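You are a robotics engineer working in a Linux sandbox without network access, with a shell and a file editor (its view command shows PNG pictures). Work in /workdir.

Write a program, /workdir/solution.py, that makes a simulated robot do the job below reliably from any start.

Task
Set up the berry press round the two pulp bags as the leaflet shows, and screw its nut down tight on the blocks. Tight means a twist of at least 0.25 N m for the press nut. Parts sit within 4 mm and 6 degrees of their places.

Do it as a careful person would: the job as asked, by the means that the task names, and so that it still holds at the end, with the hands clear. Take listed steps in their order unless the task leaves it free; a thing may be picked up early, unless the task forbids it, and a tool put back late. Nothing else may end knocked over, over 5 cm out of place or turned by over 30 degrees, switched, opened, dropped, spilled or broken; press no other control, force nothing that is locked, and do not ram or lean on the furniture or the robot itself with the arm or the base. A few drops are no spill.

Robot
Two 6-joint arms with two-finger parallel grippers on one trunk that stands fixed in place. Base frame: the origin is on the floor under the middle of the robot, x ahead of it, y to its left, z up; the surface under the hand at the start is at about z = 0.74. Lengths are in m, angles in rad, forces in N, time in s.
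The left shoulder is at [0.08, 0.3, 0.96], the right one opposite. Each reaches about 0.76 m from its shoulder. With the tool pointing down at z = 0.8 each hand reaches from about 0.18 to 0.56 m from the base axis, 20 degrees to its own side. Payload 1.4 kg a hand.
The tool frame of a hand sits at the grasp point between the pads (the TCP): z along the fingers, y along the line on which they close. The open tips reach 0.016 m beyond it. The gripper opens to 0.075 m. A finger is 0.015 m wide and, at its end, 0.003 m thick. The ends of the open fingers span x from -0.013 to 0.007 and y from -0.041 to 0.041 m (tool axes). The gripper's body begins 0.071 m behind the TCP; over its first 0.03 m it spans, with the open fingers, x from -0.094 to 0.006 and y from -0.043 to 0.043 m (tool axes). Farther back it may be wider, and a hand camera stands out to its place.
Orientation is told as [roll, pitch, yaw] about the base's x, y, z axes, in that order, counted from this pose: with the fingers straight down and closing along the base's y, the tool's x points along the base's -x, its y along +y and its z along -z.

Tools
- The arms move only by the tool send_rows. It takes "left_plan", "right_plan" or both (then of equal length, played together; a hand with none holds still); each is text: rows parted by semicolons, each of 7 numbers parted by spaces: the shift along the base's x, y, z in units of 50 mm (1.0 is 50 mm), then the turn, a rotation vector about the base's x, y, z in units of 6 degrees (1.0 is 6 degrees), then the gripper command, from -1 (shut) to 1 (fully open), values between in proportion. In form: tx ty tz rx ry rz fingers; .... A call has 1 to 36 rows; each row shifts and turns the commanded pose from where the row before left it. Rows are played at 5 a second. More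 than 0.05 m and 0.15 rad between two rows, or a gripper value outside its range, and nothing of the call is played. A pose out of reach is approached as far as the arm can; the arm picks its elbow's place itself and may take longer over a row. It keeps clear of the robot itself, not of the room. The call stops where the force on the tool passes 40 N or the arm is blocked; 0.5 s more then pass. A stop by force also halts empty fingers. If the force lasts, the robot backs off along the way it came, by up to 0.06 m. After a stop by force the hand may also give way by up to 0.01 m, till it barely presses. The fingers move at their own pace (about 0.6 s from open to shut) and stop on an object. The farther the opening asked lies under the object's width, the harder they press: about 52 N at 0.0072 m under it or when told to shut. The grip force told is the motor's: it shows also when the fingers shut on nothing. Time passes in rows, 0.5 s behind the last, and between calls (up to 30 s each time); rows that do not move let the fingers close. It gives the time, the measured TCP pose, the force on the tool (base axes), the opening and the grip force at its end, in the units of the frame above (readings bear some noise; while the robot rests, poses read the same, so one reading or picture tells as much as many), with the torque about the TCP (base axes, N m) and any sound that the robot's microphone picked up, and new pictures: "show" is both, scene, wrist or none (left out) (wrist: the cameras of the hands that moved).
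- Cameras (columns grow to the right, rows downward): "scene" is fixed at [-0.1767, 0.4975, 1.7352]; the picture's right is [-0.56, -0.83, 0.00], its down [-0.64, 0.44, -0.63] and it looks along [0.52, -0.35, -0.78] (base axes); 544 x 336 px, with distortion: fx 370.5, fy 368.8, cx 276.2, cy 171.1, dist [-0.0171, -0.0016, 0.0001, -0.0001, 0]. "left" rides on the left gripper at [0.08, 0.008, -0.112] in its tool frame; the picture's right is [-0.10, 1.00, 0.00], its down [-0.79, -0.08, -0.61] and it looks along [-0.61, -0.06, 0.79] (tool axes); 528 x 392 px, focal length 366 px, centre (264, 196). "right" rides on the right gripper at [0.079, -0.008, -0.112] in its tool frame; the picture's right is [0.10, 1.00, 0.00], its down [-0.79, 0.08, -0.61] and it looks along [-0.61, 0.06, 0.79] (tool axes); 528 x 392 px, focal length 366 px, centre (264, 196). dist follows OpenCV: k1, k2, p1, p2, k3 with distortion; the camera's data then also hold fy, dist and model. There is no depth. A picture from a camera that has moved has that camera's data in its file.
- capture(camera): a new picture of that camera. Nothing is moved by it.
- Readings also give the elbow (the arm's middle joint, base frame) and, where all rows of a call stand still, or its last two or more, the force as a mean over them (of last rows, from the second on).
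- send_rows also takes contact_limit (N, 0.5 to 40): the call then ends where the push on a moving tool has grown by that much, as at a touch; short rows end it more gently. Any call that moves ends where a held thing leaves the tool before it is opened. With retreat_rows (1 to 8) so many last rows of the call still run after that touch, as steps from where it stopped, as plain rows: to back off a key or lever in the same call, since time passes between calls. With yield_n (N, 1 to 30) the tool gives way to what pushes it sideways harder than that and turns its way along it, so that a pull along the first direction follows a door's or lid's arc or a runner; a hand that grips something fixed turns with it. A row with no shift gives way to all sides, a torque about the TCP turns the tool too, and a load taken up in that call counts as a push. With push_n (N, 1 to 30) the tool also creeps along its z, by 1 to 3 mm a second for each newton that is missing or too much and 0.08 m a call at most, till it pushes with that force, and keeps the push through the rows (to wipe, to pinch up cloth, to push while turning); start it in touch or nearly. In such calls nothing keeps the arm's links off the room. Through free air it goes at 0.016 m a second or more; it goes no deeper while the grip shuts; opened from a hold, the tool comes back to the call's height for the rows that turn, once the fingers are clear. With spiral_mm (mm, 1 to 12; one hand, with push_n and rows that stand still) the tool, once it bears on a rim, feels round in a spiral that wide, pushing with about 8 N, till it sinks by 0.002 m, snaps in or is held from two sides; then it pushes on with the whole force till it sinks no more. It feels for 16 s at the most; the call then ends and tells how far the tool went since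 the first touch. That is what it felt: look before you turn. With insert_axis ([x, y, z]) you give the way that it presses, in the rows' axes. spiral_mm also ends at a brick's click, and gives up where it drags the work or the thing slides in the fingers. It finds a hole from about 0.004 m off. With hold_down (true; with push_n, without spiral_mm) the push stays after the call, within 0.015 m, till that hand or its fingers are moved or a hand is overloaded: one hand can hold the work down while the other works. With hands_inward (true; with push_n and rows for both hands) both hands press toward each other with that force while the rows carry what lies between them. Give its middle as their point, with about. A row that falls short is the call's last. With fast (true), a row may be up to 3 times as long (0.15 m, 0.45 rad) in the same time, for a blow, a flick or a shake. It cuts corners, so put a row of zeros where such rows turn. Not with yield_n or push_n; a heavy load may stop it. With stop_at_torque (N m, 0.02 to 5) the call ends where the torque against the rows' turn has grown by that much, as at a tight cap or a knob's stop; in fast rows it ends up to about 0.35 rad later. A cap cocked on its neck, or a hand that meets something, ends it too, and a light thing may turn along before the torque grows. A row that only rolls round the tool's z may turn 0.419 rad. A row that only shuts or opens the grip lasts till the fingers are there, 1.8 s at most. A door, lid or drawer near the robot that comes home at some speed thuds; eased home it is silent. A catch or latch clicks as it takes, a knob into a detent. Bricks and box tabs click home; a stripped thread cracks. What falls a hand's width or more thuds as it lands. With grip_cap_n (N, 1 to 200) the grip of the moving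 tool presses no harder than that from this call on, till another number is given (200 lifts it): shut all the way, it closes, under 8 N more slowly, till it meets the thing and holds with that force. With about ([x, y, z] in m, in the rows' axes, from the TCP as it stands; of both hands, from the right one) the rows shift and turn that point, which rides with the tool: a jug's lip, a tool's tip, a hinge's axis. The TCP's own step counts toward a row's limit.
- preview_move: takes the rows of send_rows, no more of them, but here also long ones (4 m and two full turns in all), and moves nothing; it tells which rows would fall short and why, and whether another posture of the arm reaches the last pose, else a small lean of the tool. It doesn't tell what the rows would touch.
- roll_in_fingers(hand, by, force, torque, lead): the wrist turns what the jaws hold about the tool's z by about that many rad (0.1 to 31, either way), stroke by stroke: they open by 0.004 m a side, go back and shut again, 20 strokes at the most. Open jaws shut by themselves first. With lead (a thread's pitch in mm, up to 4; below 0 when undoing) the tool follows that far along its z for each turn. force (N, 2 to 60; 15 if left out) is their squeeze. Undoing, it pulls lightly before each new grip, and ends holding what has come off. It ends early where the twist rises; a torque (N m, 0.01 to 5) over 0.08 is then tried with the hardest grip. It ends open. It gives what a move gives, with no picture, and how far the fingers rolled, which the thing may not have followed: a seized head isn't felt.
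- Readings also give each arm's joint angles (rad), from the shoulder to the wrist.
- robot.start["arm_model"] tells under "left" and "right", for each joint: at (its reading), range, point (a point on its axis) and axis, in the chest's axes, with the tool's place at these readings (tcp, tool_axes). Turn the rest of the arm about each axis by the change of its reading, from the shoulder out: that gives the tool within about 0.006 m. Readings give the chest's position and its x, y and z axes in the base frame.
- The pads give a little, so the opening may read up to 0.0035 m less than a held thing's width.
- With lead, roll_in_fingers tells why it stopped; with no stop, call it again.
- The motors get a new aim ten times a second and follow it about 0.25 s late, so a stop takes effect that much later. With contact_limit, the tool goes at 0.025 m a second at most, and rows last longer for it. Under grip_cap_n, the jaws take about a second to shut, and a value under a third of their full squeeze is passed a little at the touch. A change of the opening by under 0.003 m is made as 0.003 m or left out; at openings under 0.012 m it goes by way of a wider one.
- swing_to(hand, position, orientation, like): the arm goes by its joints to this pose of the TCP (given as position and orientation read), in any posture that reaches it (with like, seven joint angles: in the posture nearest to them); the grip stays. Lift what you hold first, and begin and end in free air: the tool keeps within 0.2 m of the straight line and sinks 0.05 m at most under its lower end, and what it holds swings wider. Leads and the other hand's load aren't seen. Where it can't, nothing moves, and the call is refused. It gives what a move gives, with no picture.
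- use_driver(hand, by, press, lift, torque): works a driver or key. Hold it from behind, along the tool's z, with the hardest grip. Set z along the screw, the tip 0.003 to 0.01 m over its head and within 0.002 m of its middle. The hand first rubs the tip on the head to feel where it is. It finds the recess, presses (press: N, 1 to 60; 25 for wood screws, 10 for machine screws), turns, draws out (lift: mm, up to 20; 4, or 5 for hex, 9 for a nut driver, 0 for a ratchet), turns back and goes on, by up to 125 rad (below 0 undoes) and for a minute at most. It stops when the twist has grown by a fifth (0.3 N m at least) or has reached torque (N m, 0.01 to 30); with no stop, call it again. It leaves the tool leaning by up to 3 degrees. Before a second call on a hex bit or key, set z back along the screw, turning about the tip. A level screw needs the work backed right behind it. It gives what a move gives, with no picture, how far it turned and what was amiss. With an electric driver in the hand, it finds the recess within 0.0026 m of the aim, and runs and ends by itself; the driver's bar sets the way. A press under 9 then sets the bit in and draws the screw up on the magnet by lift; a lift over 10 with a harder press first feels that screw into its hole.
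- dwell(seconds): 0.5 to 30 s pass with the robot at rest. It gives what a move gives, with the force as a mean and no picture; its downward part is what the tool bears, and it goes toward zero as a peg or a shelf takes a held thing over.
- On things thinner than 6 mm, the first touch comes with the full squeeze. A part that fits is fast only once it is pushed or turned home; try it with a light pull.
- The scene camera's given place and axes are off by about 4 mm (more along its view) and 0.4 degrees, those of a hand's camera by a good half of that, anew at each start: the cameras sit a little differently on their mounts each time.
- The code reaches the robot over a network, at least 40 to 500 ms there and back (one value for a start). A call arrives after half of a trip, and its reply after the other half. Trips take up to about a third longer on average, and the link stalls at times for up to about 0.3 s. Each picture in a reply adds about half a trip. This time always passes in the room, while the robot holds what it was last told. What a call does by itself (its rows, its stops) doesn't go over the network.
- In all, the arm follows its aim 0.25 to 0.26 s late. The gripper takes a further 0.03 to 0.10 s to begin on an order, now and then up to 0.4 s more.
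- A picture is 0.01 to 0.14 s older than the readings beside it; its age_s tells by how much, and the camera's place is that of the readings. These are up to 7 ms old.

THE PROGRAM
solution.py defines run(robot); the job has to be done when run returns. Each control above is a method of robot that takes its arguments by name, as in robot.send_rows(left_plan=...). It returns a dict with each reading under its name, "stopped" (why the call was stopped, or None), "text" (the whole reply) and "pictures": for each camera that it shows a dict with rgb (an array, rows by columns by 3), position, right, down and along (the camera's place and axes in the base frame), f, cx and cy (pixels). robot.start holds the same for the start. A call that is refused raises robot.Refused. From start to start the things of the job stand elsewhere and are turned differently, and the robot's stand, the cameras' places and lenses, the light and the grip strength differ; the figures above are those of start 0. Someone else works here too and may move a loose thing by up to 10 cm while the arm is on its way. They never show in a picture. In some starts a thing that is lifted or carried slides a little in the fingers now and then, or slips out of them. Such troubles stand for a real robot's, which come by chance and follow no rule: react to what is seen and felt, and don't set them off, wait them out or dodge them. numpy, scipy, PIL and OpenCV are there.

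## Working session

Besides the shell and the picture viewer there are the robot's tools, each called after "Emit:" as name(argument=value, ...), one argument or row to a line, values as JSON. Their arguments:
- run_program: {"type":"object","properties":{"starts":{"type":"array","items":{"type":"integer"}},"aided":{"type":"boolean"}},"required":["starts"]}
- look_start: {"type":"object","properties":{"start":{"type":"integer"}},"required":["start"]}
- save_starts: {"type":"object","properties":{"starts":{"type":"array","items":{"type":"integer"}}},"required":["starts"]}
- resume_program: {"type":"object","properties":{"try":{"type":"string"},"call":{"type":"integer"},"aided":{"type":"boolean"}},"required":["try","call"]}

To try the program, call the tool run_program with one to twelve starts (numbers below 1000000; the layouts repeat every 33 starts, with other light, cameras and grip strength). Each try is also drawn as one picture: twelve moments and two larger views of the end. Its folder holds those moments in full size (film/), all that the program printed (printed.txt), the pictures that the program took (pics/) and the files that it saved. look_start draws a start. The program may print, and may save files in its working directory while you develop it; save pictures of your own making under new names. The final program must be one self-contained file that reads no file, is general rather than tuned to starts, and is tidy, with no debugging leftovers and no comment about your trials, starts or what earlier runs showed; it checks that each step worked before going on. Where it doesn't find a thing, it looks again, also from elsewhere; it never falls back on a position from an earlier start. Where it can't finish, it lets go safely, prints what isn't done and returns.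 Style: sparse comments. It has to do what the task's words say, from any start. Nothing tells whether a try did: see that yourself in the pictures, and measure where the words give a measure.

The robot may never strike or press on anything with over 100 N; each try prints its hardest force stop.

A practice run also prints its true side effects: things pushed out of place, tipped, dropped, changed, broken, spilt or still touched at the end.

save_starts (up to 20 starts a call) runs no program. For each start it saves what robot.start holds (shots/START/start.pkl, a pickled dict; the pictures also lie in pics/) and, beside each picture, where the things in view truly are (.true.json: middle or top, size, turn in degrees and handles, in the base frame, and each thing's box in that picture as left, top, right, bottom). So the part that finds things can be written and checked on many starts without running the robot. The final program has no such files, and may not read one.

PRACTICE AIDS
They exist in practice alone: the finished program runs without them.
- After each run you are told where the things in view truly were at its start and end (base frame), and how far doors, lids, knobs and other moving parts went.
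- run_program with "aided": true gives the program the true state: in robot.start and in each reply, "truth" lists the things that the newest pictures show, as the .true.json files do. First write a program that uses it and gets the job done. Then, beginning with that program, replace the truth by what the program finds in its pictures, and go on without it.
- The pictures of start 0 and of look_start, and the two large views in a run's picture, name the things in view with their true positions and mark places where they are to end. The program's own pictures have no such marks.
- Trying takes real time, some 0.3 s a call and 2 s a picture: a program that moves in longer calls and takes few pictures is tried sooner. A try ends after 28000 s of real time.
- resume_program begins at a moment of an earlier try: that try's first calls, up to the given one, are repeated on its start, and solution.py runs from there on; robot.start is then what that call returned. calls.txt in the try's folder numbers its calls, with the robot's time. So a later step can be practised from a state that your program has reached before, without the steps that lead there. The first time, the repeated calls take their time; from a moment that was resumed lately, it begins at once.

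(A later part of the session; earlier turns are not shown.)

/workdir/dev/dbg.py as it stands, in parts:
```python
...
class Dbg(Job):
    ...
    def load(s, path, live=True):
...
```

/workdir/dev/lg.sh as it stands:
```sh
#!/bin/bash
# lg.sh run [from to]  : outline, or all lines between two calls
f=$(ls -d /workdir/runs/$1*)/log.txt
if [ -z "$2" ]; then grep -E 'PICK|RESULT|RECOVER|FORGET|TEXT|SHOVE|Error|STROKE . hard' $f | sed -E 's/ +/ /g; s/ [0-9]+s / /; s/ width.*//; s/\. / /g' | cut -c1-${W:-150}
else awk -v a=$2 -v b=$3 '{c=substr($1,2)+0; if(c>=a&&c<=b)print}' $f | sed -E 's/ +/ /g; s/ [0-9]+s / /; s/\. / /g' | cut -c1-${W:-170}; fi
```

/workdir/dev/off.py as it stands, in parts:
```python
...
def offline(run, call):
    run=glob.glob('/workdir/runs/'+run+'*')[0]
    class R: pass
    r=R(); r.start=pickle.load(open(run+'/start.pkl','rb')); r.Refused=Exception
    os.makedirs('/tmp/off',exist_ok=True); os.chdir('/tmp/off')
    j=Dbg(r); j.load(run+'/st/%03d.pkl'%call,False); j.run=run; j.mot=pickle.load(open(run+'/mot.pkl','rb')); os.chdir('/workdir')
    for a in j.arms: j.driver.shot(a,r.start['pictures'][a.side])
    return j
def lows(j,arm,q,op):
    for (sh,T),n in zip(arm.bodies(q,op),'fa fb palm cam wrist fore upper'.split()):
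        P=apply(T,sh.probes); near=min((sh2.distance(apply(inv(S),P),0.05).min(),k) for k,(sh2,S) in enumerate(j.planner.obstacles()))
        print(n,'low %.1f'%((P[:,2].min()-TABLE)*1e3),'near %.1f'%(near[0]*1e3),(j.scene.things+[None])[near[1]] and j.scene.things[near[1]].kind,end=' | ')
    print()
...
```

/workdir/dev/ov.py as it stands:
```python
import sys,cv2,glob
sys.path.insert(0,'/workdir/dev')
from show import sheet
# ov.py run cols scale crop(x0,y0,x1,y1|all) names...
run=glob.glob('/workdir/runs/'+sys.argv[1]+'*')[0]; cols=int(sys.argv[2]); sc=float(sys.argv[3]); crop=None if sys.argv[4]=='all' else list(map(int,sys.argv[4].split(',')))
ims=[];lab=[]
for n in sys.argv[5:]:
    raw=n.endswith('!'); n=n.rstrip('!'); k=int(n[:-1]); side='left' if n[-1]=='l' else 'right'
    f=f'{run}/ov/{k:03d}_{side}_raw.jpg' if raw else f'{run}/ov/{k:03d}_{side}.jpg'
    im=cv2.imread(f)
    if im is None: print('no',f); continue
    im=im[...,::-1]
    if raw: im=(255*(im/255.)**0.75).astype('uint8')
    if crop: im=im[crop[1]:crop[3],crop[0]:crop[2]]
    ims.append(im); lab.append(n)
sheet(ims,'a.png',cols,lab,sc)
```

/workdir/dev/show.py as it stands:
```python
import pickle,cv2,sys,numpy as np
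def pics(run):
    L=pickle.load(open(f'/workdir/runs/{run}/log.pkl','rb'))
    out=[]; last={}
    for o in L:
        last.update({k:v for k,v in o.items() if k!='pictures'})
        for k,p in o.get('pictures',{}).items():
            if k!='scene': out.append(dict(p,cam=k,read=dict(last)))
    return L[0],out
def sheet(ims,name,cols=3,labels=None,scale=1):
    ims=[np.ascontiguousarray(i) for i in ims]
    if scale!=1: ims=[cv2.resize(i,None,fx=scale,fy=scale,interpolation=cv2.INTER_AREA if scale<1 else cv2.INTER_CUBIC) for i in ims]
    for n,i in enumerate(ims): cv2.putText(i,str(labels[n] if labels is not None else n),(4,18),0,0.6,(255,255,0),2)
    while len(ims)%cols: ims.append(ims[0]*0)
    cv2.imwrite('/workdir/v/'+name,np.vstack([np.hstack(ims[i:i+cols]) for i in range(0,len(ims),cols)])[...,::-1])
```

View /workdir/v/a.png

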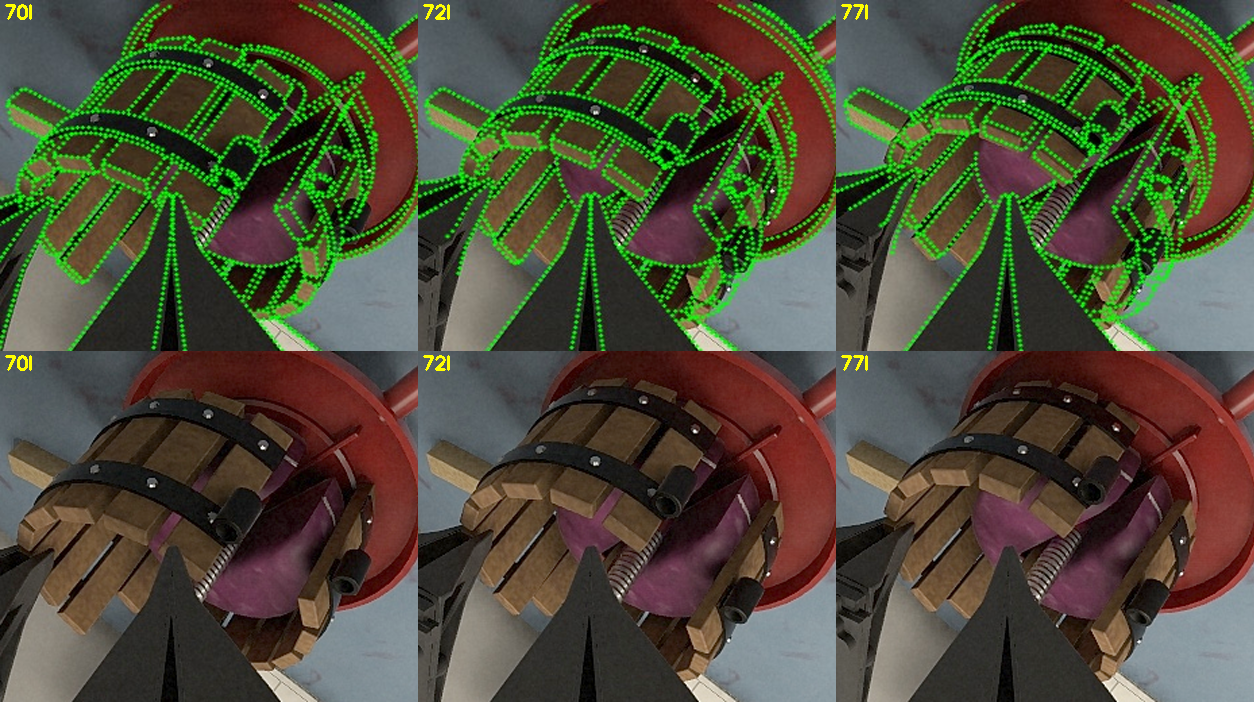

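```bash
cd /workdir; python dev/ov.py 024_start21 3 1.3 210,0,528,280 68r 70r 72r 68r! 70r! 72r!; cp v/a.png v/b.png; python dev/ov.py 024_start21 4 1.0 all 64r! 65r! 67r! 62r!; grep -n -i -E 'moved|someone|slid' runs/024_start21/printed.txt | head; head -c 600 runs/024_start21/calls.txt; sed -n 62,71p runs/024_start21/calls.txt | cut -c1-150
```

```text
1 2.8 s send_rows
2 7.1 s send_rows
3 9.9 s send_rows
4 13.3 s send_rows
5 17.4 s send_rows
6 22.7 s send_rows
7 44.4 s send_rows
8 49.6 s send_rows
9 51.5 s send_rows
10 54.9 s send_rows
11 57.8 s send_rows
12 60.6 s send_rows
13 68.4 s send_rows
14 77.6 s send_rows
15 77.8 s capture
16 80.9 s send_rows
17 81.1 s capture
18 83.2 s send_rows
19 85.5 s send_rows
20 85.7 s capture
21 87.7 s send_rows
22 90.0 s send_rows
23 92.7 s send_rows
24 92.9 s capture
25 99.1 s send_rows
26 105.3 s send_rows
27 107.0 s send_rows
28 110.1 s send_rows
29 113.0 s send_rows
30 115.7 s send_rows
31 124.2 s send62 202.4 s capture
63 207.6 s send_rows
64 212.1 s send_rows
65 215.6 s send_rows
66 217.9 s send_rows
67 220.5 s send_rows
68 226.9 s send_rows
69 233.5 s send_rows
70 233.7 s capture
71 236.8 s send_rows
```

View /workdir/v/b.png

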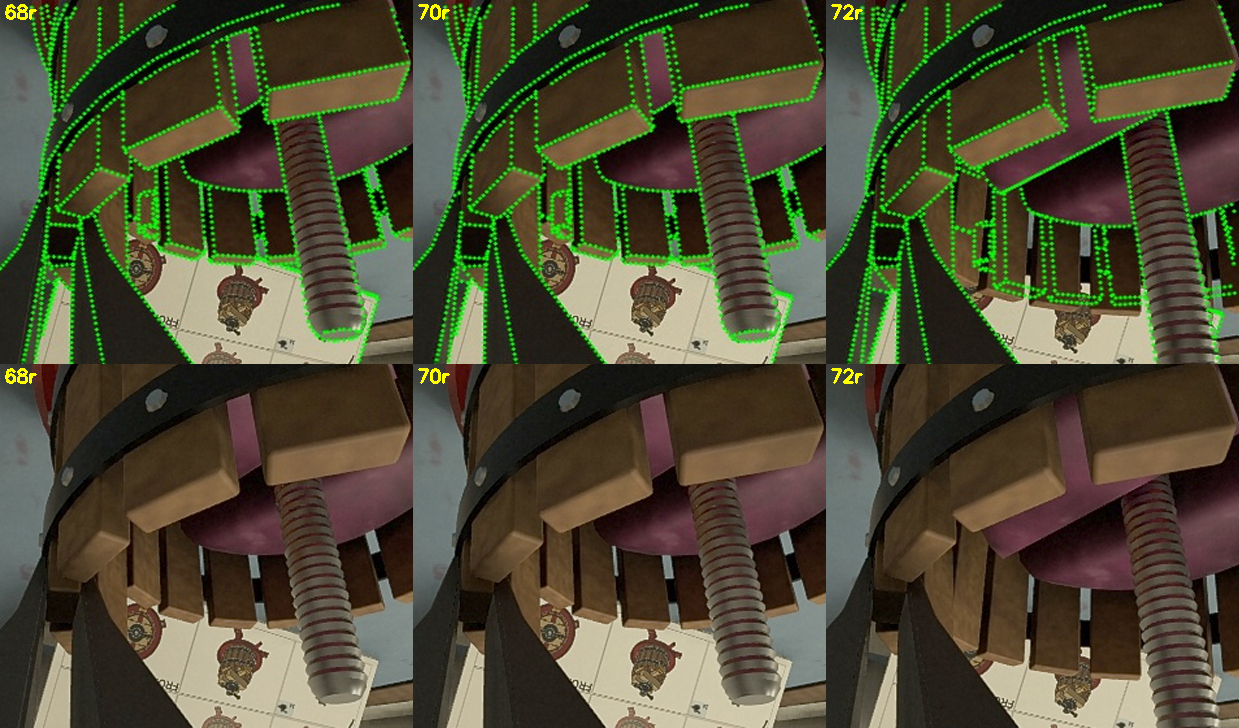

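```bash
cd /workdir; grep 'trial half' runs/024_start21/log.txt | head -5; dev/lg.sh 024_start66 199 230 | grep -v move | cut -c1-100 | head -50; cat > /tmp/a.py <<'E'
exec(open('/workdir/dev/off.py').read())
from show import sheet
f=sorted(glob.glob('/workdir/runs/024_start66/st/tour*.pkl'))[1]; print(f)
T=pickle.load(open(f,'rb')); sheet([t[2]['rgb'] for t in T],'a.png',4,[t[0][0]+str(i//2) for i,t in enumerate(T)],0.62)
E
PYTHONPATH=dev python /tmp/a.py
```

```text
c6 37s     trial half [ 586. -370.  788.] y161 l0 0.68
c6 37s     trial half [536. 327. 788.] y91 l0 0.66
c6 38s     trial half [ 583. -386.  788.] y-176 l0 0.57
c6 38s     trial half [ 594. -356.  788.] y139 l0 0.57
c6 38s     trial half [551. 326. 788.] y69 l0 0.51
c199 see lr board n222 e0.76 c0.96 [-0.0 -0.0 0.4|-0.1 -0.6 -0.3] 
c199 RESULT board [0.9 -1.6 0.4|-0.1 -0.6 -0.5] stop
c199 PICK board(309,183,758 y-174 l0) right grip [34 23 40.] tilt 42 width 17.2
c201 see r board n151 e0.78 c0.82 [-0.6 0.6 -0.1|0.0 0.0 0.2] 
c203 see r board n224 e0.68 c0.71 [0.3 -0.7 -0.0|0.0 0.2 -0.3] 
c206 see r board n219 e0.70 c0.76 [-1.1 0.3 -0.6|-0.0 -0.3 0.2] 
c206 see r board n219 e0.71 c0.76 [-1.0 0.3 -0.8|-0.1 -0.2 0.4] 
c206 PUT board 1 [0.496 0.035 0.847] cost 0.0
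c207 TEXT ['stopped in row 6 (right hand): the held thing left the tool; the commanded pose is now t
c207 FORGET board(392,217,924 y157 l7)
c207 RECOVER the board slipped from the right hand
c207 SURVEY
c214 trial board [392 217 924.] y157 l7 0.01
c214 trial board [496 71 865.] y90 l0 0.02
c214 trial board [252 224 758.] y-18 l0 0.35
c214 trial board [248 229 758.] y-8 l0 0.26
c214 trial board [241 231 758.] y-41 l0 0.28
c214 trial board [255 235 758.] y180 l0 0.21
c214 trial board [242 224 758.] y144 l0 0.24
c214 trial board [241 234 758.] y159 l0 0.28
c214 trial board [249 247 758.] y-18 l0 0.23
c214 trial board [245 215 758.] y180 l0 0.18
c214 trial board [241 254 758.] y24 l0 0.24
c214 trial board [260 250 758.] y140 l0 0.19
c214 trial board [235 214 758.] y158 l0 0.27
c214 trial board [255 225 758.] y-160 l0 0.20
c214 trial board [250 223 766.] y-171 l87 0.31
c214 trial board [245 215 765.] y37 l88 0.31
c214 trial board [251 220 767.] y-33 l87 0.25
c214 trial board [255 238 768.] y22 l88 0.24
c214 trial board [249 217 766.] y-1 l89 0.24
c214 trial board [249 211 767.] y-106 l90 0.27
c214 trial board [251 226 764.] y142 l89 0.31
c214 trial board [255 230 769.] y-178 l85 0.32
c214 trial board [254 227 766.] y-142 l87 0.32
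c214 trial board [260 220 767.] y20 l89 0.22
c214 trial board [259 228 765.] y-75 l91 0.29
c214 trial board [249 203 769.] y100 l88 0.19
c222 trial board [392 217 924.] y157 l7 0.01
c222 trial board [496 71 865.] y90 l0 0.02
c222 trial board [253 228 758.] y-18 l0 0.35
c222 trial board [246 242 758.] y-3 l0 0.28
c222 trial board [242 231 758.] y-36 l0 0.28
c222 trial board [255 235 758.] y180 l0 0.16
c222 trial board [245 215 758.] y150 l0 0.20
c222 trial board [253 226 758.] y-18 l0 0.34
c222 trial board [245 245 758.] y20 l0 0.15
c222 trial board [260 250 758.] y140 l0 0.16
c222 trial board [255 235 758.] y160 l0 0.19
c222 trial board [245 215 758.] y180 l0 0.17Traceback (most recent call last):
  File "/tmp/a.py", line 1, in <module>
    exec(open('/workdir/dev/off.py').read())
    ~~~~^^^^^^^^^^^^^^^^^^^^^^^^^^^^^^^^^^^^
  File "<string>", line 1, in <module>
  File "<string>", line 1, in <module>
  File "<string>", line 3, in <module>
  File "/workdir/src/p1_base.py", line 9, in <module>
    import cv2
ModuleNotFoundError: No module named 'cv2'
```

View /workdir/v/a.png

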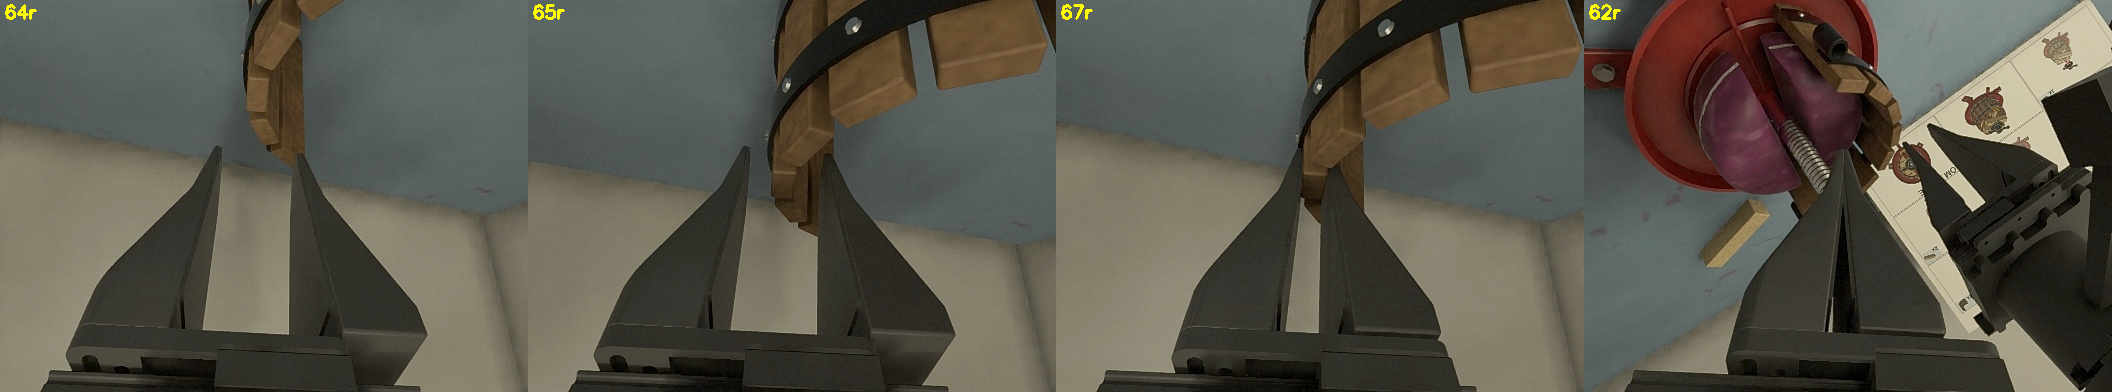

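```bash
cd /workdir; grep 'trial half' runs/024_start21/log.txt | head -15 | tail -10; sed -i "s#^from show#sys.path.insert(0,'/workdir/dev')\nfrom show#" /tmp/a.py; python /tmp/a.py
```

```text
c6 38s     trial half [536. 328. 788.] y91 l0 0.67
c6 39s     trial half [ 587. -400.  788.] y-154 l0 0.49
c6 39s     trial half [564. 316. 788.] y46 l0 0.41
c6 39s     trial half [ 606. -346.  788.] y117 l0 0.49
c6 40s     trial half [ 597. -413.  788.] y-132 l0 0.33
c6 40s     trial half [510. 316. 788.] y135 l0 0.33
c6 40s     trial half [520. 325. 788.] y113 l0 0.53
c6 41s     trial half [536. 327. 788.] y91 l0 0.66
c6 42s     trial half [551. 326. 788.] y69 l0 0.51
c6 42s     trial half [536. 328. 788.] y91 l0 0.67
/workdir/runs/024_start66/st/tour214.pkl
```

View /workdir/v/a.png

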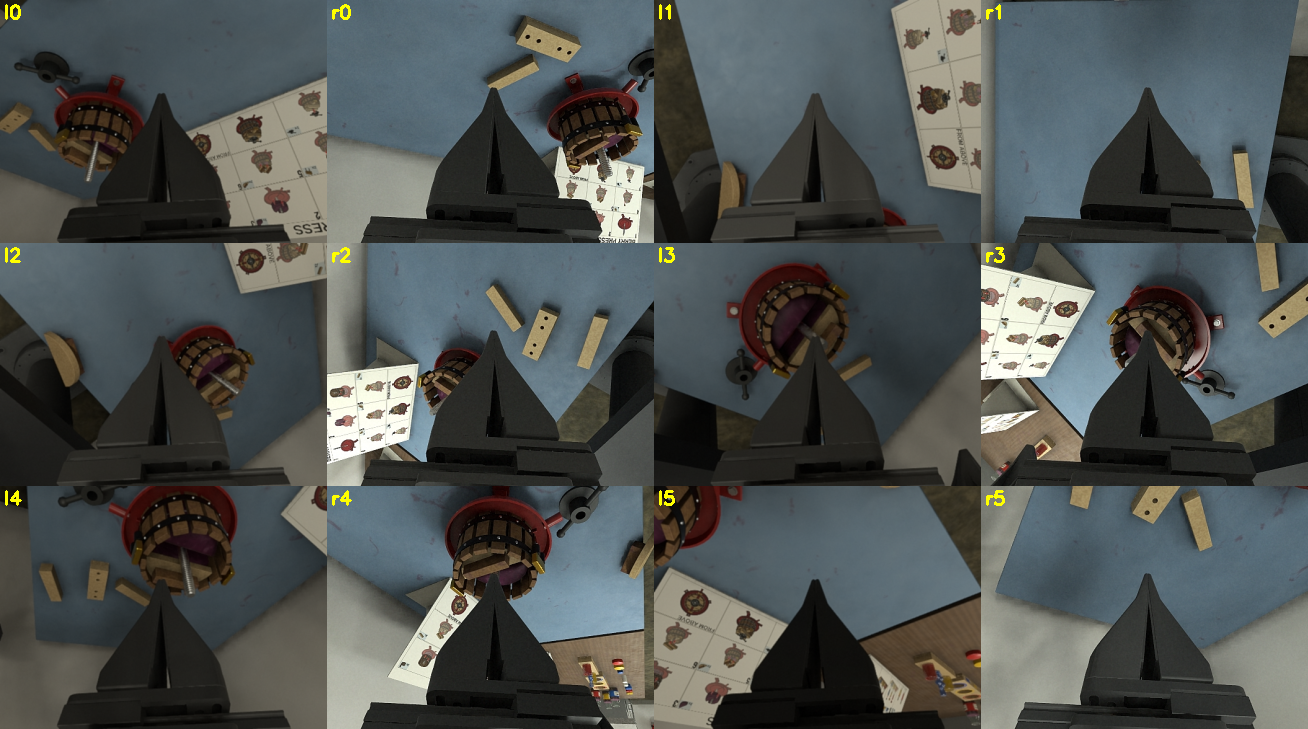

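```bash
cd /workdir; dev/lg.sh 024_start27 188 207 | grep -v trial | cut -c1-105 | awk '!/ see /||!s[$1]++'; dev/lg.sh 024_start27 393 397 | cut -c1-120; python dev/ov.py 024_start27 3 0.8 all 191l 196l 196r 395l 396r 397l;  ls runs/024_start27/ov | grep -v raw | awk -F_ '$1>392 && $1<400'
```

```text
c188 move r 4 [-1.2 -0.5 -0.4|-0.1 0.3 -0.1] F [ 1 0 -7.] op 50.4
c188 see r bag n143 e0.67 c0.87 [-2.1 0.2 1.1|0.3 -0.6 2.0] 
c188 PUT bag -1 [0.541 0.037 0.785] cost 0.0
c189 move r 3 [-0.8 2.2 2.1|0.2 0.0 0.1] F [-6 -6 -4.] op 50.4
c189 see r bag n144 e0.64 c0.88 [-0.4 0.1 0.3|0.0 -0.1 0.4] 
c190 move l 1 [-0.6 0.7 0.4|-0.2 0.3 -0.3] F [ 1 -1 2.] op 0.0
c191 see rl bag n144 e0.63 c0.88 [0.4 -0.1 -0.3|-0.0 0.3 0.0] 
c192 move r 4 [-1.3 0.1 1.5|0.3 0.3 0.2] F [ 1 -0 0.] op 50.4
c193 see rl bag n145 e0.58 c0.86 [-0.1 0.2 -0.0|-0.2 -0.3 -0.1] 
c194 move r 4 [-0.5 -0.4 0.5|0.0 -0.2 0.1] F [-6 -6 -2.] op 50.4
c195 move r 4 [0.8 -3.0 4.4|-0.4 -0.8 -1.4] F [-14 -10 4.] op 50.4
c196 see rl bag n143 e0.53 c0.85 [0.0 0.1 -0.0|-0.1 -0.2 -0.1] 
c197 move r 4 [0.0 -1.8 -1.6|-0.1 0.0 -0.3] F [-2 -0 -5.] op 50.4
c198 see rl bag n144 e0.57 c0.85 [-0.0 0.0 0.1|-0.1 -0.1 0.0] 
c199 move r 4 [0.1 -0.2 -1.0|0.0 -0.1 -0.1] F [-2 -0 -5.] op 50.4
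c200 move r 4 [0.9 -0.0 5.5|-0.1 -0.6 -0.7] F [-12 -8 3.] op 50.4
c201 see rl bag n145 e0.55 c0.86 [0.0 0.0 -0.1|-0.1 -0.0 -0.1] 
c202 move r 4 [0.4 0.8 -0.7|-0.2 -0.2 -0.3] F [ 5 5 -5.] op 50.4
c203 see rl bag n143 e0.57 c0.86 [-0.0 0.0 0.1|-0.0 -0.1 0.0] 
c204 move r 4 [-0.2 -0.3 -1.7|-0.3 0.0 -0.3] F [ 1 2 -6.] op 50.4
c205 move r 4 [0.1 -0.5 -0.6|0.0 0.2 0.1] F [ 4 4 -5.] op 50.4
c206 move r 4 [-0.5 -1.4 5.5|-0.1 -0.3 -0.6] F [-5 -4 5.] op 50.4
c207 see rl bag n145 e0.55 c0.86 [-0.0 0.0 -0.0|-0.1 -0.0 -0.0] 
c207 RECOVER the bag doesn't go down
c393 see lr board n121 e0.78 c0.97 [0.3 0.2 -0.1|-0.3 -0.4 -0.2] 
c393 RESULT board [-0.0 0.9 -0.1|-0.3 -0.4 0.0] misfit 0.26
c393 PICK block(382,-217,753 y-104 l0) left grip [-30 0 26.] tilt 56 width 25.6
c394 move r 1 [-0.4 -0.1 0.6|-0.1 0.4 0.0] F [ 4 -0 2.] op 0.0
c395 move l 3 [0.2 -1.1 1.3|0.0 -0.6 0.2] F [-0 1 3.] op 45.4
c395 see l block n89 e0.84 c0.94 [0.3 0.6 -0.0|-0.1 0.1 0.1] 
c396 move l 4 [-0.6 1.3 -1.0|0.3 -0.3 0.1] F [ 1 -2 -0.] op 45.4
c397 move l 4 [1.0 -0.8 -0.2|0.2 -0.3 0.1] F [-5 5 3.] op 45.4
c397 see l block n85 e0.02 c0.79 [-0.1 0.0 -0.0|-0.0 -0.0 -0.0] BAD:block
c397 FORGET block(382,-217,753 y-104 l0)
c397 RECOVER the block is not where it was
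no /workdir/runs/024_start27/ov/396_right.jpg
393_left.jpg
393_right.jpg
395_left.jpg
397_left.jpg[ WARN:0@0.025] global loadsave.cpp:275 findDecoder imread_('/workdir/runs/024_start27/ov/396_right.jpg'): can't open/read file: check file path/integrity
```

View /workdir/v/a.png

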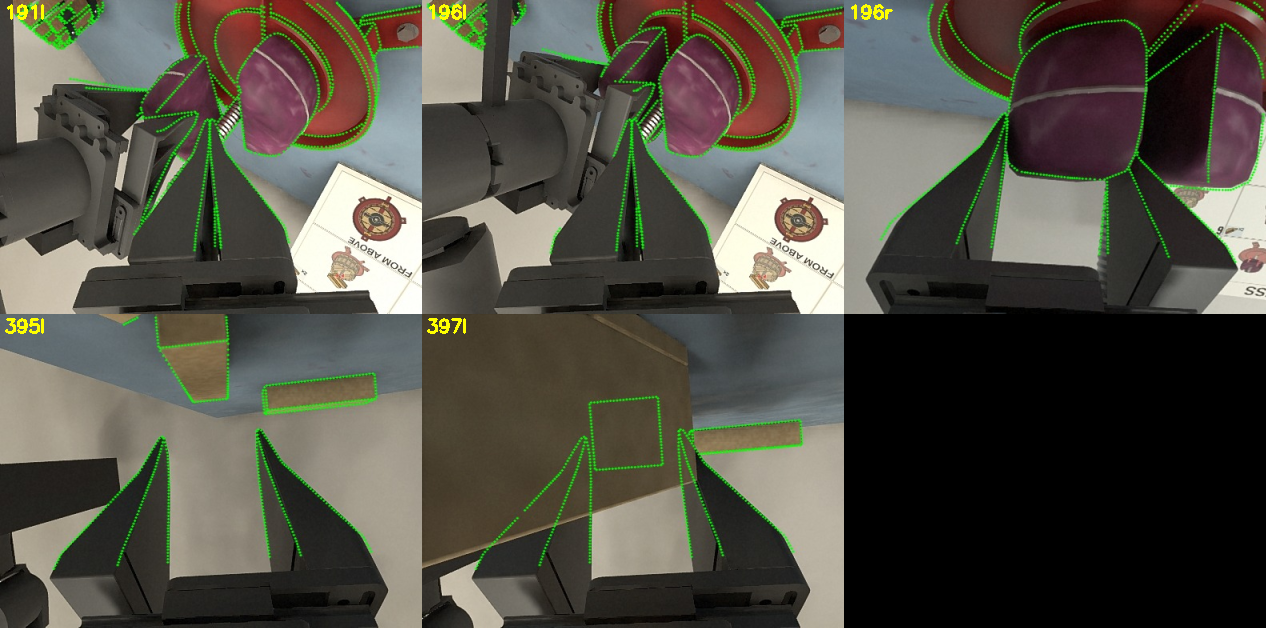

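```bash
cd /workdir; export OMP_NUM_THREADS=1 OPENBLAS_NUM_THREADS=1; ls runs/024_start27/st | tr '\n' ' ' | cut -c1-300; cat > /tmp/a.py <<'E'
exec(open('/workdir/dev/off.py').read())
j=offline('024_start27',181); a=j.arms[1]; print(a.limits.T)
for m in j.mot:
    if m['n'] in (194,195,199,200,206): print(m['n'],m['q'],m['cmd'][-1]-m['q'],m['pre'][2]); q=m['q']
lows(j,a,q,0.05)
E
python /tmp/a.py
```

```text
006.pkl 014.pkl 024.pkl 032.pkl 051.pkl 065.pkl 073.pkl 091.pkl 099.pkl 113.pkl 121.pkl 135.pkl 143.pkl 157.pkl 165.pkl 181.pkl 228.pkl 236.pkl 258.pkl 279.pkl 298.pkl 316.pkl 334.pkl 354.pkl 373.pkl 393.pkl 405.pkl 413.pkl 436.pkl 455.pkl 474.pkl 480.pkl 486.pkl 492.pkl 498.pkl 504.pkl 510.pkl 516.
[[-2.583 -1.536  0.39  -1.536  0.25  -2.059]
 [ 3.019  2.059  3.054  1.536  2.892  2.059]]
194 [0.678 0.743 1.512 0.207 2.051 0.411] [ 0.001  0.008 -0.019 -0.014  0.028  0.005] [ 0.    -0.006  0.005  0.007 -0.01  -0.   ]
195 [0.685 0.764 1.503 0.201 2.083 0.431] [-0.001  0.013 -0.015 -0.043 -0.003 -0.004] [ 0.    -0.008  0.01   0.004 -0.01  -0.002]
199 [0.677 0.75  1.495 0.224 2.057 0.423] [ 0.002 -0.001 -0.021 -0.011  0.017 -0.003] [-0.001 -0.008  0.012  0.002 -0.008 -0.001]
200 [0.685 0.766 1.485 0.218 2.075 0.434] [-0.001  0.011 -0.012 -0.041  0.005 -0.004] [-0.001 -0.007  0.014 -0.    -0.008 -0.001]
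206 [0.684 0.761 1.488 0.227 2.072 0.437] [-0.     0.011 -0.012 -0.046  0.009 -0.003] [ 0.    -0.001  0.008  0.003 -0.003  0.002]
fa low 85.0 near 8.4 press | fb low 86.5 near 24.3 press | palm low 143.7 near 26.6 press | cam low 105.2 near 50.0 press | wrist low 238.7 near 50.0 press | fore low 272.5 near 50.0 press | upper low 164.7 near 15.0 None | 
```

```bash
cd /workdir; cat src/p2_mesh.py; cat dev/lib.py | head -40
```

```text
# ---------------------------------------------------------------- meshes

BLUE, RED, PURPLE, WOOD, BRASS, DARK, WHITE, UNSEEN, STEEL = range(9)


def prism(outline, z0, z1):
    return np.array([[(x, y, z) for x, y in outline] for z in (z0, z1)], float)


def box(x0, x1, y0, y1, z0, z1):
    return prism([(x0, y0), (x1, y0), (x1, y1), (x0, y1)], z0, z1)


def lathe(profile, n):
    a = np.arange(n) * 2 * math.pi / n
    return np.array([np.c_[r * np.cos(a), r * np.sin(a), np.full(n, z)] for r, z in profile])


def moved(rings, p=(0, 0, 0), degrees=(0, 0, 0)):
    return rings @ rot(np.multiply(degrees, DEG)).T + p


class Shape:
    """A mesh made of solids; each solid is a stack of closed rings (in mm) and a material."""

    def __init__(self, solids):
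        verts, quads, edges, owner, stuff, first = [], [], [], [], [], [0]
        for k, (rings, material) in enumerate(solids):
            rings = np.concatenate([rings[:1] * 0 + rings[0].mean(0), rings, rings[:1] * 0 + rings[-1].mean(0)]) * MM
            m, n = rings.shape[:2]
            v = np.arange(m * n).reshape(m, n)
            w = np.roll(v, -1, 1)
            q = np.stack([v[:-1], w[:-1], w[1:], v[1:]], -1).reshape(-1, 4)
            P = rings.reshape(-1, 3)[q]
            if (np.cross(P[:, 2] - P[:, 0], P[:, 3] - P[:, 1]) * P.mean(1)).sum() < 0:
                q = q[:, ::-1]
            f = v[:-1] + first[-1]
            v0 = sum(map(len, verts))
            edges += [np.stack([v[1:-1] + v0, w[1:-1] + v0, f[:-1], f[1:]], -1).reshape(-1, 4),
                      np.stack([v[1:-2] + v0, v[2:-1] + v0, f[1:-1], np.roll(f, 1, 1)[1:-1]], -1).reshape(-1, 4)]
            verts.append(rings.reshape(-1, 3))
            quads.append(q + v0)
            owner += [k] * len(q)
            stuff += [material] * len(q)
            first.append(first[-1] + len(q))
        self.verts, self.quads, self.edges = np.vstack(verts), np.vstack(quads), np.vstack(edges)
        self.owner, self.stuff, self.first = np.array(owner), np.array(stuff), first
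        P = self.verts[self.quads]
        self.cross = np.cross(P[:, 2] - P[:, 0], P[:, 3] - P[:, 1])
        self.normals, self.middles = unit(self.cross), P.mean(1)
        self.sharp = (self.normals[self.edges[:, 2]] * self.normals[self.edges[:, 3]]).sum(1) < 0.6
        self.lo, self.hi = self.verts.min(0), self.verts.max(0)
        self.centre = (self.lo + self.hi) / 2
        self.radius = norm(self.verts - self.centre).max()
        self.clouds, self.tree = {}, None
        corners = self.verts[self.edges[self.sharp, :2]]
        step = max(4 * MM, self.radius / 16)
        line = np.vstack([np.linspace(a, b, int(3 * norm(b - a) / step) + 2) for a, b in corners])
        line = line[np.unique(np.floor(line / step), axis=0, return_index=True)[1]]
        self.probes = np.vstack([line, self.cloud(self.radius / 5)[0]])

    def cloud(self, step):
        """Evenly spread surface points, with their normals and materials."""
        if step not in self.clouds:
            rng = np.random.default_rng(0)
            area = norm(self.cross) / 2
            f = rng.choice(len(area), int(8 * area.sum() / step ** 2) + 50, p=area / area.sum())
            s, t = rng.random((2, len(f), 1))
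            a, b, c, d = self.verts[self.quads[f]].transpose(1, 0, 2)
            P = (a * (1 - s) + b * s) * (1 - t) + (d * (1 - s) + c * s) * t
            cell = np.c_[np.floor(P / step), np.round(self.normals[f] * 0.7)]
            keep = np.unique(cell, axis=0, return_index=True)[1]
            self.clouds[step] = P[keep], self.normals[f[keep]], self.stuff[f[keep]]
        return self.clouds[step]

    def distance(self, P, far):
        if self.tree is None:
            self.tree = cKDTree(self.cloud(max(1.2 * MM, self.radius / 70))[0], balanced_tree=False)
        d = np.full(P.shape[:-1], far)
        near = ((P > self.lo - far) & (P < self.hi + far)).all(-1)
        d[near] = np.minimum(self.tree.query(P[near], eps=0.1, distance_upper_bound=far)[0], far)
        return d


class Render:
    """What a camera sees of some (shape, pose) pairs: a face per pixel, and the visible edges."""

    def __init__(self, view, eye, things):
        self.view, self.things = view, things
        h, w = view.size
        self.face = np.full((h, w), -1, np.int32)
        self.near = np.zeros((h, w), np.float32)
        self.seen, planes, stuff, thing, solid, base = {}, [], [], [], [], 0
        us, vs = (np.arange(w, dtype=np.float32) - view.cx) / view.f, (np.arange(h, dtype=np.float32) - view.cy) / view.f
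        for k, (shape, T) in enumerate(things):
            M = inv(eye) @ T
            c = apply(M, shape.centre)
            if (abs(c[0]) - c[2] * w / 2 / view.f > 1.3 * shape.radius
                    or abs(c[1]) - c[2] * h / 2 / view.f > 1.2 * shape.radius):
                continue
            V, N, C = apply(M, shape.verts), shape.normals @ M[:3, :3].T, apply(M, shape.middles)
            offset = (N * C).sum(1)
            front = offset < -1e-7
            plane = (N / np.where(front, offset, -1.0)[:, None]).astype(np.float32)
            pix = np.clip(view.project(V), -3000, 3000)[shape.quads]
            drawn = (front & (V[shape.quads, 2].min(1) > 0.008) & (pix.max(1) > 0).all(1) & (pix.min(1) < (w, h)).all(1))
            for a, b in zip(shape.first, shape.first[1:]):
                fs = a + np.flatnonzero(drawn[a:b])
                if not len(fs):
                    continue
                fs = fs[np.argsort(-norm(C[fs]))]
                x0, y0 = np.maximum(pix[fs].min((0, 1)), 0).astype(int)
                x1, y1 = np.minimum(pix[fs].max((0, 1)) + 2, (w, h)).astype(int)
                ids = np.full((y1 - y0, x1 - x0), -1, np.int32)
                for f, poly in zip(fs.tolist(), np.round((pix[fs] - (x0, y0)) * 8).astype(np.int32)):
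                    cv2.fillConvexPoly(ids, poly, f, 8, 3)
                near = plane[ids, 0] * us[x0:x1] + plane[ids, 1] * vs[y0:y1, None] + plane[ids, 2]
                near = np.minimum(near, 1 / V[shape.quads[fs], 2].min())
                win = (ids >= 0) & (near > self.near[y0:y1, x0:x1])
                self.near[y0:y1, x0:x1][win] = near[win]
                self.face[y0:y1, x0:x1][win] = ids[win] + base
            self.seen[k] = V, C, front, base
            planes.append(plane)
            stuff.append(shape.stuff)
            thing.append(np.full(len(N), k))
            solid.append(shape.owner + base)
            base += len(N)
        self.planes = np.vstack(planes + [np.zeros((1, 3))])
        self.stuff = np.concatenate(stuff + [[BLUE]])
        self.thing = np.concatenate(thing + [[-1]])
        self.solid = np.concatenate(solid + [[-1]])

    def at(self, pix):
        h, w = self.view.size
        return self.face[np.clip(np.round(pix[:, 1]).astype(int), 0, h - 1), np.clip(np.round(pix[:, 0]).astype(int), 0, w - 1)]

    def edges(self, k, step=4.0):
        """Points on thing k's visible edges: own coordinates, outward picture normals, materials within and without."""
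        if k not in self.seen:
            return None
        shape, view = self.things[k][0], self.view
        V, C, front, base = self.seen[k]
        E = shape.edges
        fa, fb = front[E[:, 2]], front[E[:, 3]]
        E = E[((fa != fb) | (fa & shape.sharp)) & (V[E[:, :2], 2].min(1) > 0.02) & (shape.stuff[E[:, 2]] != UNSEEN)]
        A, B = view.project(V[E[:, 0]]), view.project(V[E[:, 1]])
        count = np.diff(np.floor(np.r_[0, np.cumsum(np.minimum(norm(B - A), 800))] / step)).astype(int)
        i = np.repeat(np.arange(len(E)), count)
        t = ((np.arange(len(i)) - np.repeat(np.cumsum(count) - count, count) + 0.5) / count[i])[:, None]
        E, along = E[i], unit(B - A)[i]
        P = V[E[:, 0]] * (1 - t) + V[E[:, 1]] * t
        pix = view.project(P)
        own = np.where(front[E[:, 2]], E[:, 2], E[:, 3])
        n = along[:, ::-1] * (1, -1)
        n *= np.where(((view.project(C[own]) - pix) * n).sum(1) > 0, -1, 1)[:, None]
        inner, outer = self.at(pix - 1.8 * n), self.at(pix + 2.2 * n)
        ok = view.inside(pix, 3) & (self.solid[inner] == shape.owner[own] + base)
        for f in (np.where(self.solid[inner] == self.solid[outer], inner, -1), outer):
            ok &= (self.planes[f] * P).sum(1) * (1 - 0.005 / P[:, 2]) < 1
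        ok &= self.stuff[outer] != UNSEEN
        if not ok.any():
            return None
        E, t = E[ok], t[ok]
        return dict(points=shape.verts[E[:, 0]] * (1 - t) + shape.verts[E[:, 1]] * t, normal=n[ok], ends=E[:, :2], t=t,
                    inner=shape.stuff[own[ok]], outer=self.stuff[outer[ok]], behind=self.thing[outer[ok]],
                    solid=shape.owner[own[ok]], rim=front[E[:, 2]] != front[E[:, 3]])

import glob, pickle, json, sys, time
sys.path.insert(0,'/workdir/dev')
for _f in sorted(glob.glob('/workdir/src/p[0-9]*.py')): exec(compile(open(_f).read(),_f,'exec'))
from show import pics, sheet
np.set_printoptions(linewidth=200,precision=3,suppress=True)
def overlay(view, eye, things, scale=2, gamma=0.8, solid=False):
    r = Render(view, eye, things)
    im = cv2.resize((255 * (view.rgb / 255.) ** gamma).astype(np.uint8), None, fx=scale, fy=scale, interpolation=cv2.INTER_CUBIC)
    if solid:
        m=cv2.resize(r.solid[r.face].astype(np.float32),im.shape[1::-1],interpolation=cv2.INTER_NEAREST)
        im[cv2.morphologyEx(m,cv2.MORPH_GRADIENT,np.ones((2,2)))>0]=(255,255,0)
    for k, (s, T) in enumerate(things):
        e = r.edges(k, 4.0)
        if e is None: continue
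        for u, v in view.project(apply(inv(eye) @ T, e['points'])):
            cv2.circle(im, (int((u + .5) * scale * 8 - 4), int((v + .5) * scale * 8 - 4)), 7, (0, 255, 0), -1, cv2.LINE_AA, 3)
    return im
KIND={'pulp bag':'bag','basket half':'half','half-round board':'board','press block':'block','press nut':'nut','staple holder':'holder','brass staple':'staple','leaflet':'leaflet'}
class Fake:
    def __init__(s,start): s.start=start
def replay(run):
    L=pickle.load(open(f'/workdir/runs/{run}/log.pkl','rb')); d=Driver(Fake(L[0])); shots=[]; truth={}
    for o in L:
        for t in o.get('truth',[]): truth[t['name'],tuple(np.round(t['centre'],2))]=t
    sc=Scene(d.arms)
    for o in L[1:]:
        if 'left_position' in o:
            for a in d.arms: a.update(o)
        for a in d.arms:
            if a.side in o.get('pictures',{}): shots.append(d.shot(a,o['pictures'][a.side]))
    return d,sc,shots,[t for t in truth.values() if t['name'] in KIND]
def compare(sc,truth):
    out=[]
    for t in truth:
        k=KIND[t['name']]; c=np.array(t['centre']); S=[x for x in sc.things if x.kind.endswith(k)]
        if not S: out.append(k+' MISSING'); continue
        x=min(S,key=lambda x:norm(x.middle()[:2]-c[:2])); per=360 if k in('bag','half','board','leaflet') else 180
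        out.append('%s %s %.1f'%(k,((x.middle()-c)[:2]*1e3).round(1),(yaw_of(x.where())/DEG-t['yaw']+per/2)%per-per/2))
    return ' | '.join(out)
def picture(sc,shot,scale=1):
```

```bash
cd /workdir; export OMP_NUM_THREADS=1 OPENBLAS_NUM_THREADS=1; cat > /tmp/a.py <<'E'
exec(open('/workdir/dev/lib.py').read())
from scipy.spatial import ConvexHull
rng=np.random.default_rng(0)
n=20000; i=np.arange(n)+.5; z=1-2*i/n; D=np.c_[np.sqrt(1-z*z)*np.cos(i*2.399963),np.sqrt(1-z*z)*np.sin(i*2.399963),z]
nb=cKDTree(D).query(D,40)[1]
for kind in PLACES:
    s=SHAPES[kind]; vol=(s.cross*s.middles).sum(1)/6; com=(vol@s.middles)*0.75/vol.sum()
    h=-((s.verts[ConvexHull(s.verts).vertices]-com)@D.T).min(0)
    nxt=nb[np.arange(n),h[nb].argmin(1)]
    for _ in range(12): nxt=nxt[nxt]
    print(kind,'com',com*1e3,'vol',vol.sum()*1e6)
    for k in sorted(set(nxt),key=lambda k:-(nxt==k).sum()):
        p=(nxt==k).mean(); out=nxt!=k; edge=(nxt==k)&out[nb[:,:7]].any(1)
        if p>0.012: print('   up',D[k].round(2),'p %.2f h %.1f barrier %.1f basin %.0f'%(p,h[k]*1e3,(h[edge].min()-h[k])*1e3,np.arccos((D[out]@D[k]).max())/DEG))
E
python /tmp/a.py
```

```text
bag com [32.123  0.    31.244] vol 269.96236134848454
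   up [ 1.   -0.   -0.01] p 0.29 h 22.3 barrier 11.3 basin 48
   up [-1.    0.09 -0.01] p 0.20 h 29.9 barrier 0.1 basin 6
   up [-1.   -0.09 -0.02] p 0.20 h 29.9 barrier 0.1 basin 6
   up [ 0.01  0.01 -1.  ] p 0.15 h 31.2 barrier 2.4 basin 23
   up [-0.02 -0.01  1.  ] p 0.13 h 31.4 barrier 3.2 basin 28
   up [ 0.61 -0.   -0.79] p 0.03 h 32.9 barrier 0.0 basin 1
half com [45.934 -0.    47.907] vol 155.10435134954864
   up [-1.    0.06 -0.  ] p 0.48 h 31.8 barrier 23.6 basin 58
   up [ 1.   -0.   -0.01] p 0.24 h 42.1 barrier 20.5 basin 46
   up [ 0.01  0.01 -1.  ] p 0.15 h 47.6 barrier 7.7 basin 32
   up [-0.02 -0.01  1.  ] p 0.13 h 48.0 barrier 7.8 basin 31
staple com [-0.   0.  31.5] vol 7.141974492324515
   up [-0.   -1.    0.02] p 0.39 h 5.3 barrier 7.6 basin 68
   up [-0.01  1.    0.01] p 0.39 h 5.3 barrier 7.6 basin 66
   up [-0.   -0.02 -1.  ] p 0.09 h 11.9 barrier 0.8 basin 16
   up [-1.   -0.    0.02] p 0.06 h 16.9 barrier 0.5 basin 16
   up [ 1.   -0.02 -0.  ] p 0.06 h 16.9 barrier 0.5 basin 14
board com [32.754  0.    12.668] vol 99.43421315488051
   up [-0.02 -0.01  1.  ] p 0.33 h 12.7 barrier 14.1 basin 62
   up [-0.73  0.01 -0.68] p 0.30 h 23.4 barrier 1.9 basin 21
   up [ 0.81 -0.   -0.59] p 0.15 h 20.3 barrier 4.0 basin 28
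   up [ 0.03 -0.   -1.  ] p 0.11 h 23.4 barrier 0.9 basin 13
   up [ 1.   -0.   -0.01] p 0.07 h 24.0 barrier 0.0 basin 2
   up [ 0.99  0.   -0.11] p 0.02 h 23.9 barrier 0.0 basin 2
   up [ 0.31 -0.   -0.95] p 0.01 h 24.3 barrier 0.0 basin 1
block com [ 0.    0.   13.15] vol 70.985728
   up [-0.   -0.02 -1.  ] p 0.24 h 12.9 barrier 5.7 basin 40
   up [-0.01  1.    0.01] p 0.23 h 13.3 barrier 5.0 basin 42
   up [0.   0.01 1.  ] p 0.22 h 13.0 barrier 5.6 basin 39
   up [ 0.   -1.   -0.02] p 0.22 h 13.2 barrier 4.9 basin 40
   up [ 0.   -0.65  0.76] p 0.03 h 18.0 barrier 0.0 basin 1
   up [ 0.    0.69 -0.73] p 0.02 h 18.0 barrier 0.2 basin 4
   up [ 1.   -0.   -0.01] p 0.02 h 55.0 barrier 1.3 basin 13
   up [-1.   -0.    0.02] p 0.02 h 55.0 barrier 1.3 basin 12
nut com [-0.    -0.    14.517] vol 49.76534561710921
   up [0.   0.01 1.  ] p 0.39 h 14.6 barrier 22.2 basin 67
   up [ 0.01  0.01 -1.  ] p 0.17 h 21.7 barrier 5.6 basin 38
   up [ 0.08  0.87 -0.49] p 0.11 h 25.3 barrier 0.2 basin 5
   up [-0.12 -0.86 -0.5 ] p 0.11 h 25.3 barrier 0.1 basin 6
   up [ 0.11 -0.86 -0.5 ] p 0.11 h 25.2 barrier 0.1 basin 8
   up [-0.15  0.85 -0.5 ] p 0.10 h 25.3 barrier 0.0 basin 5
```

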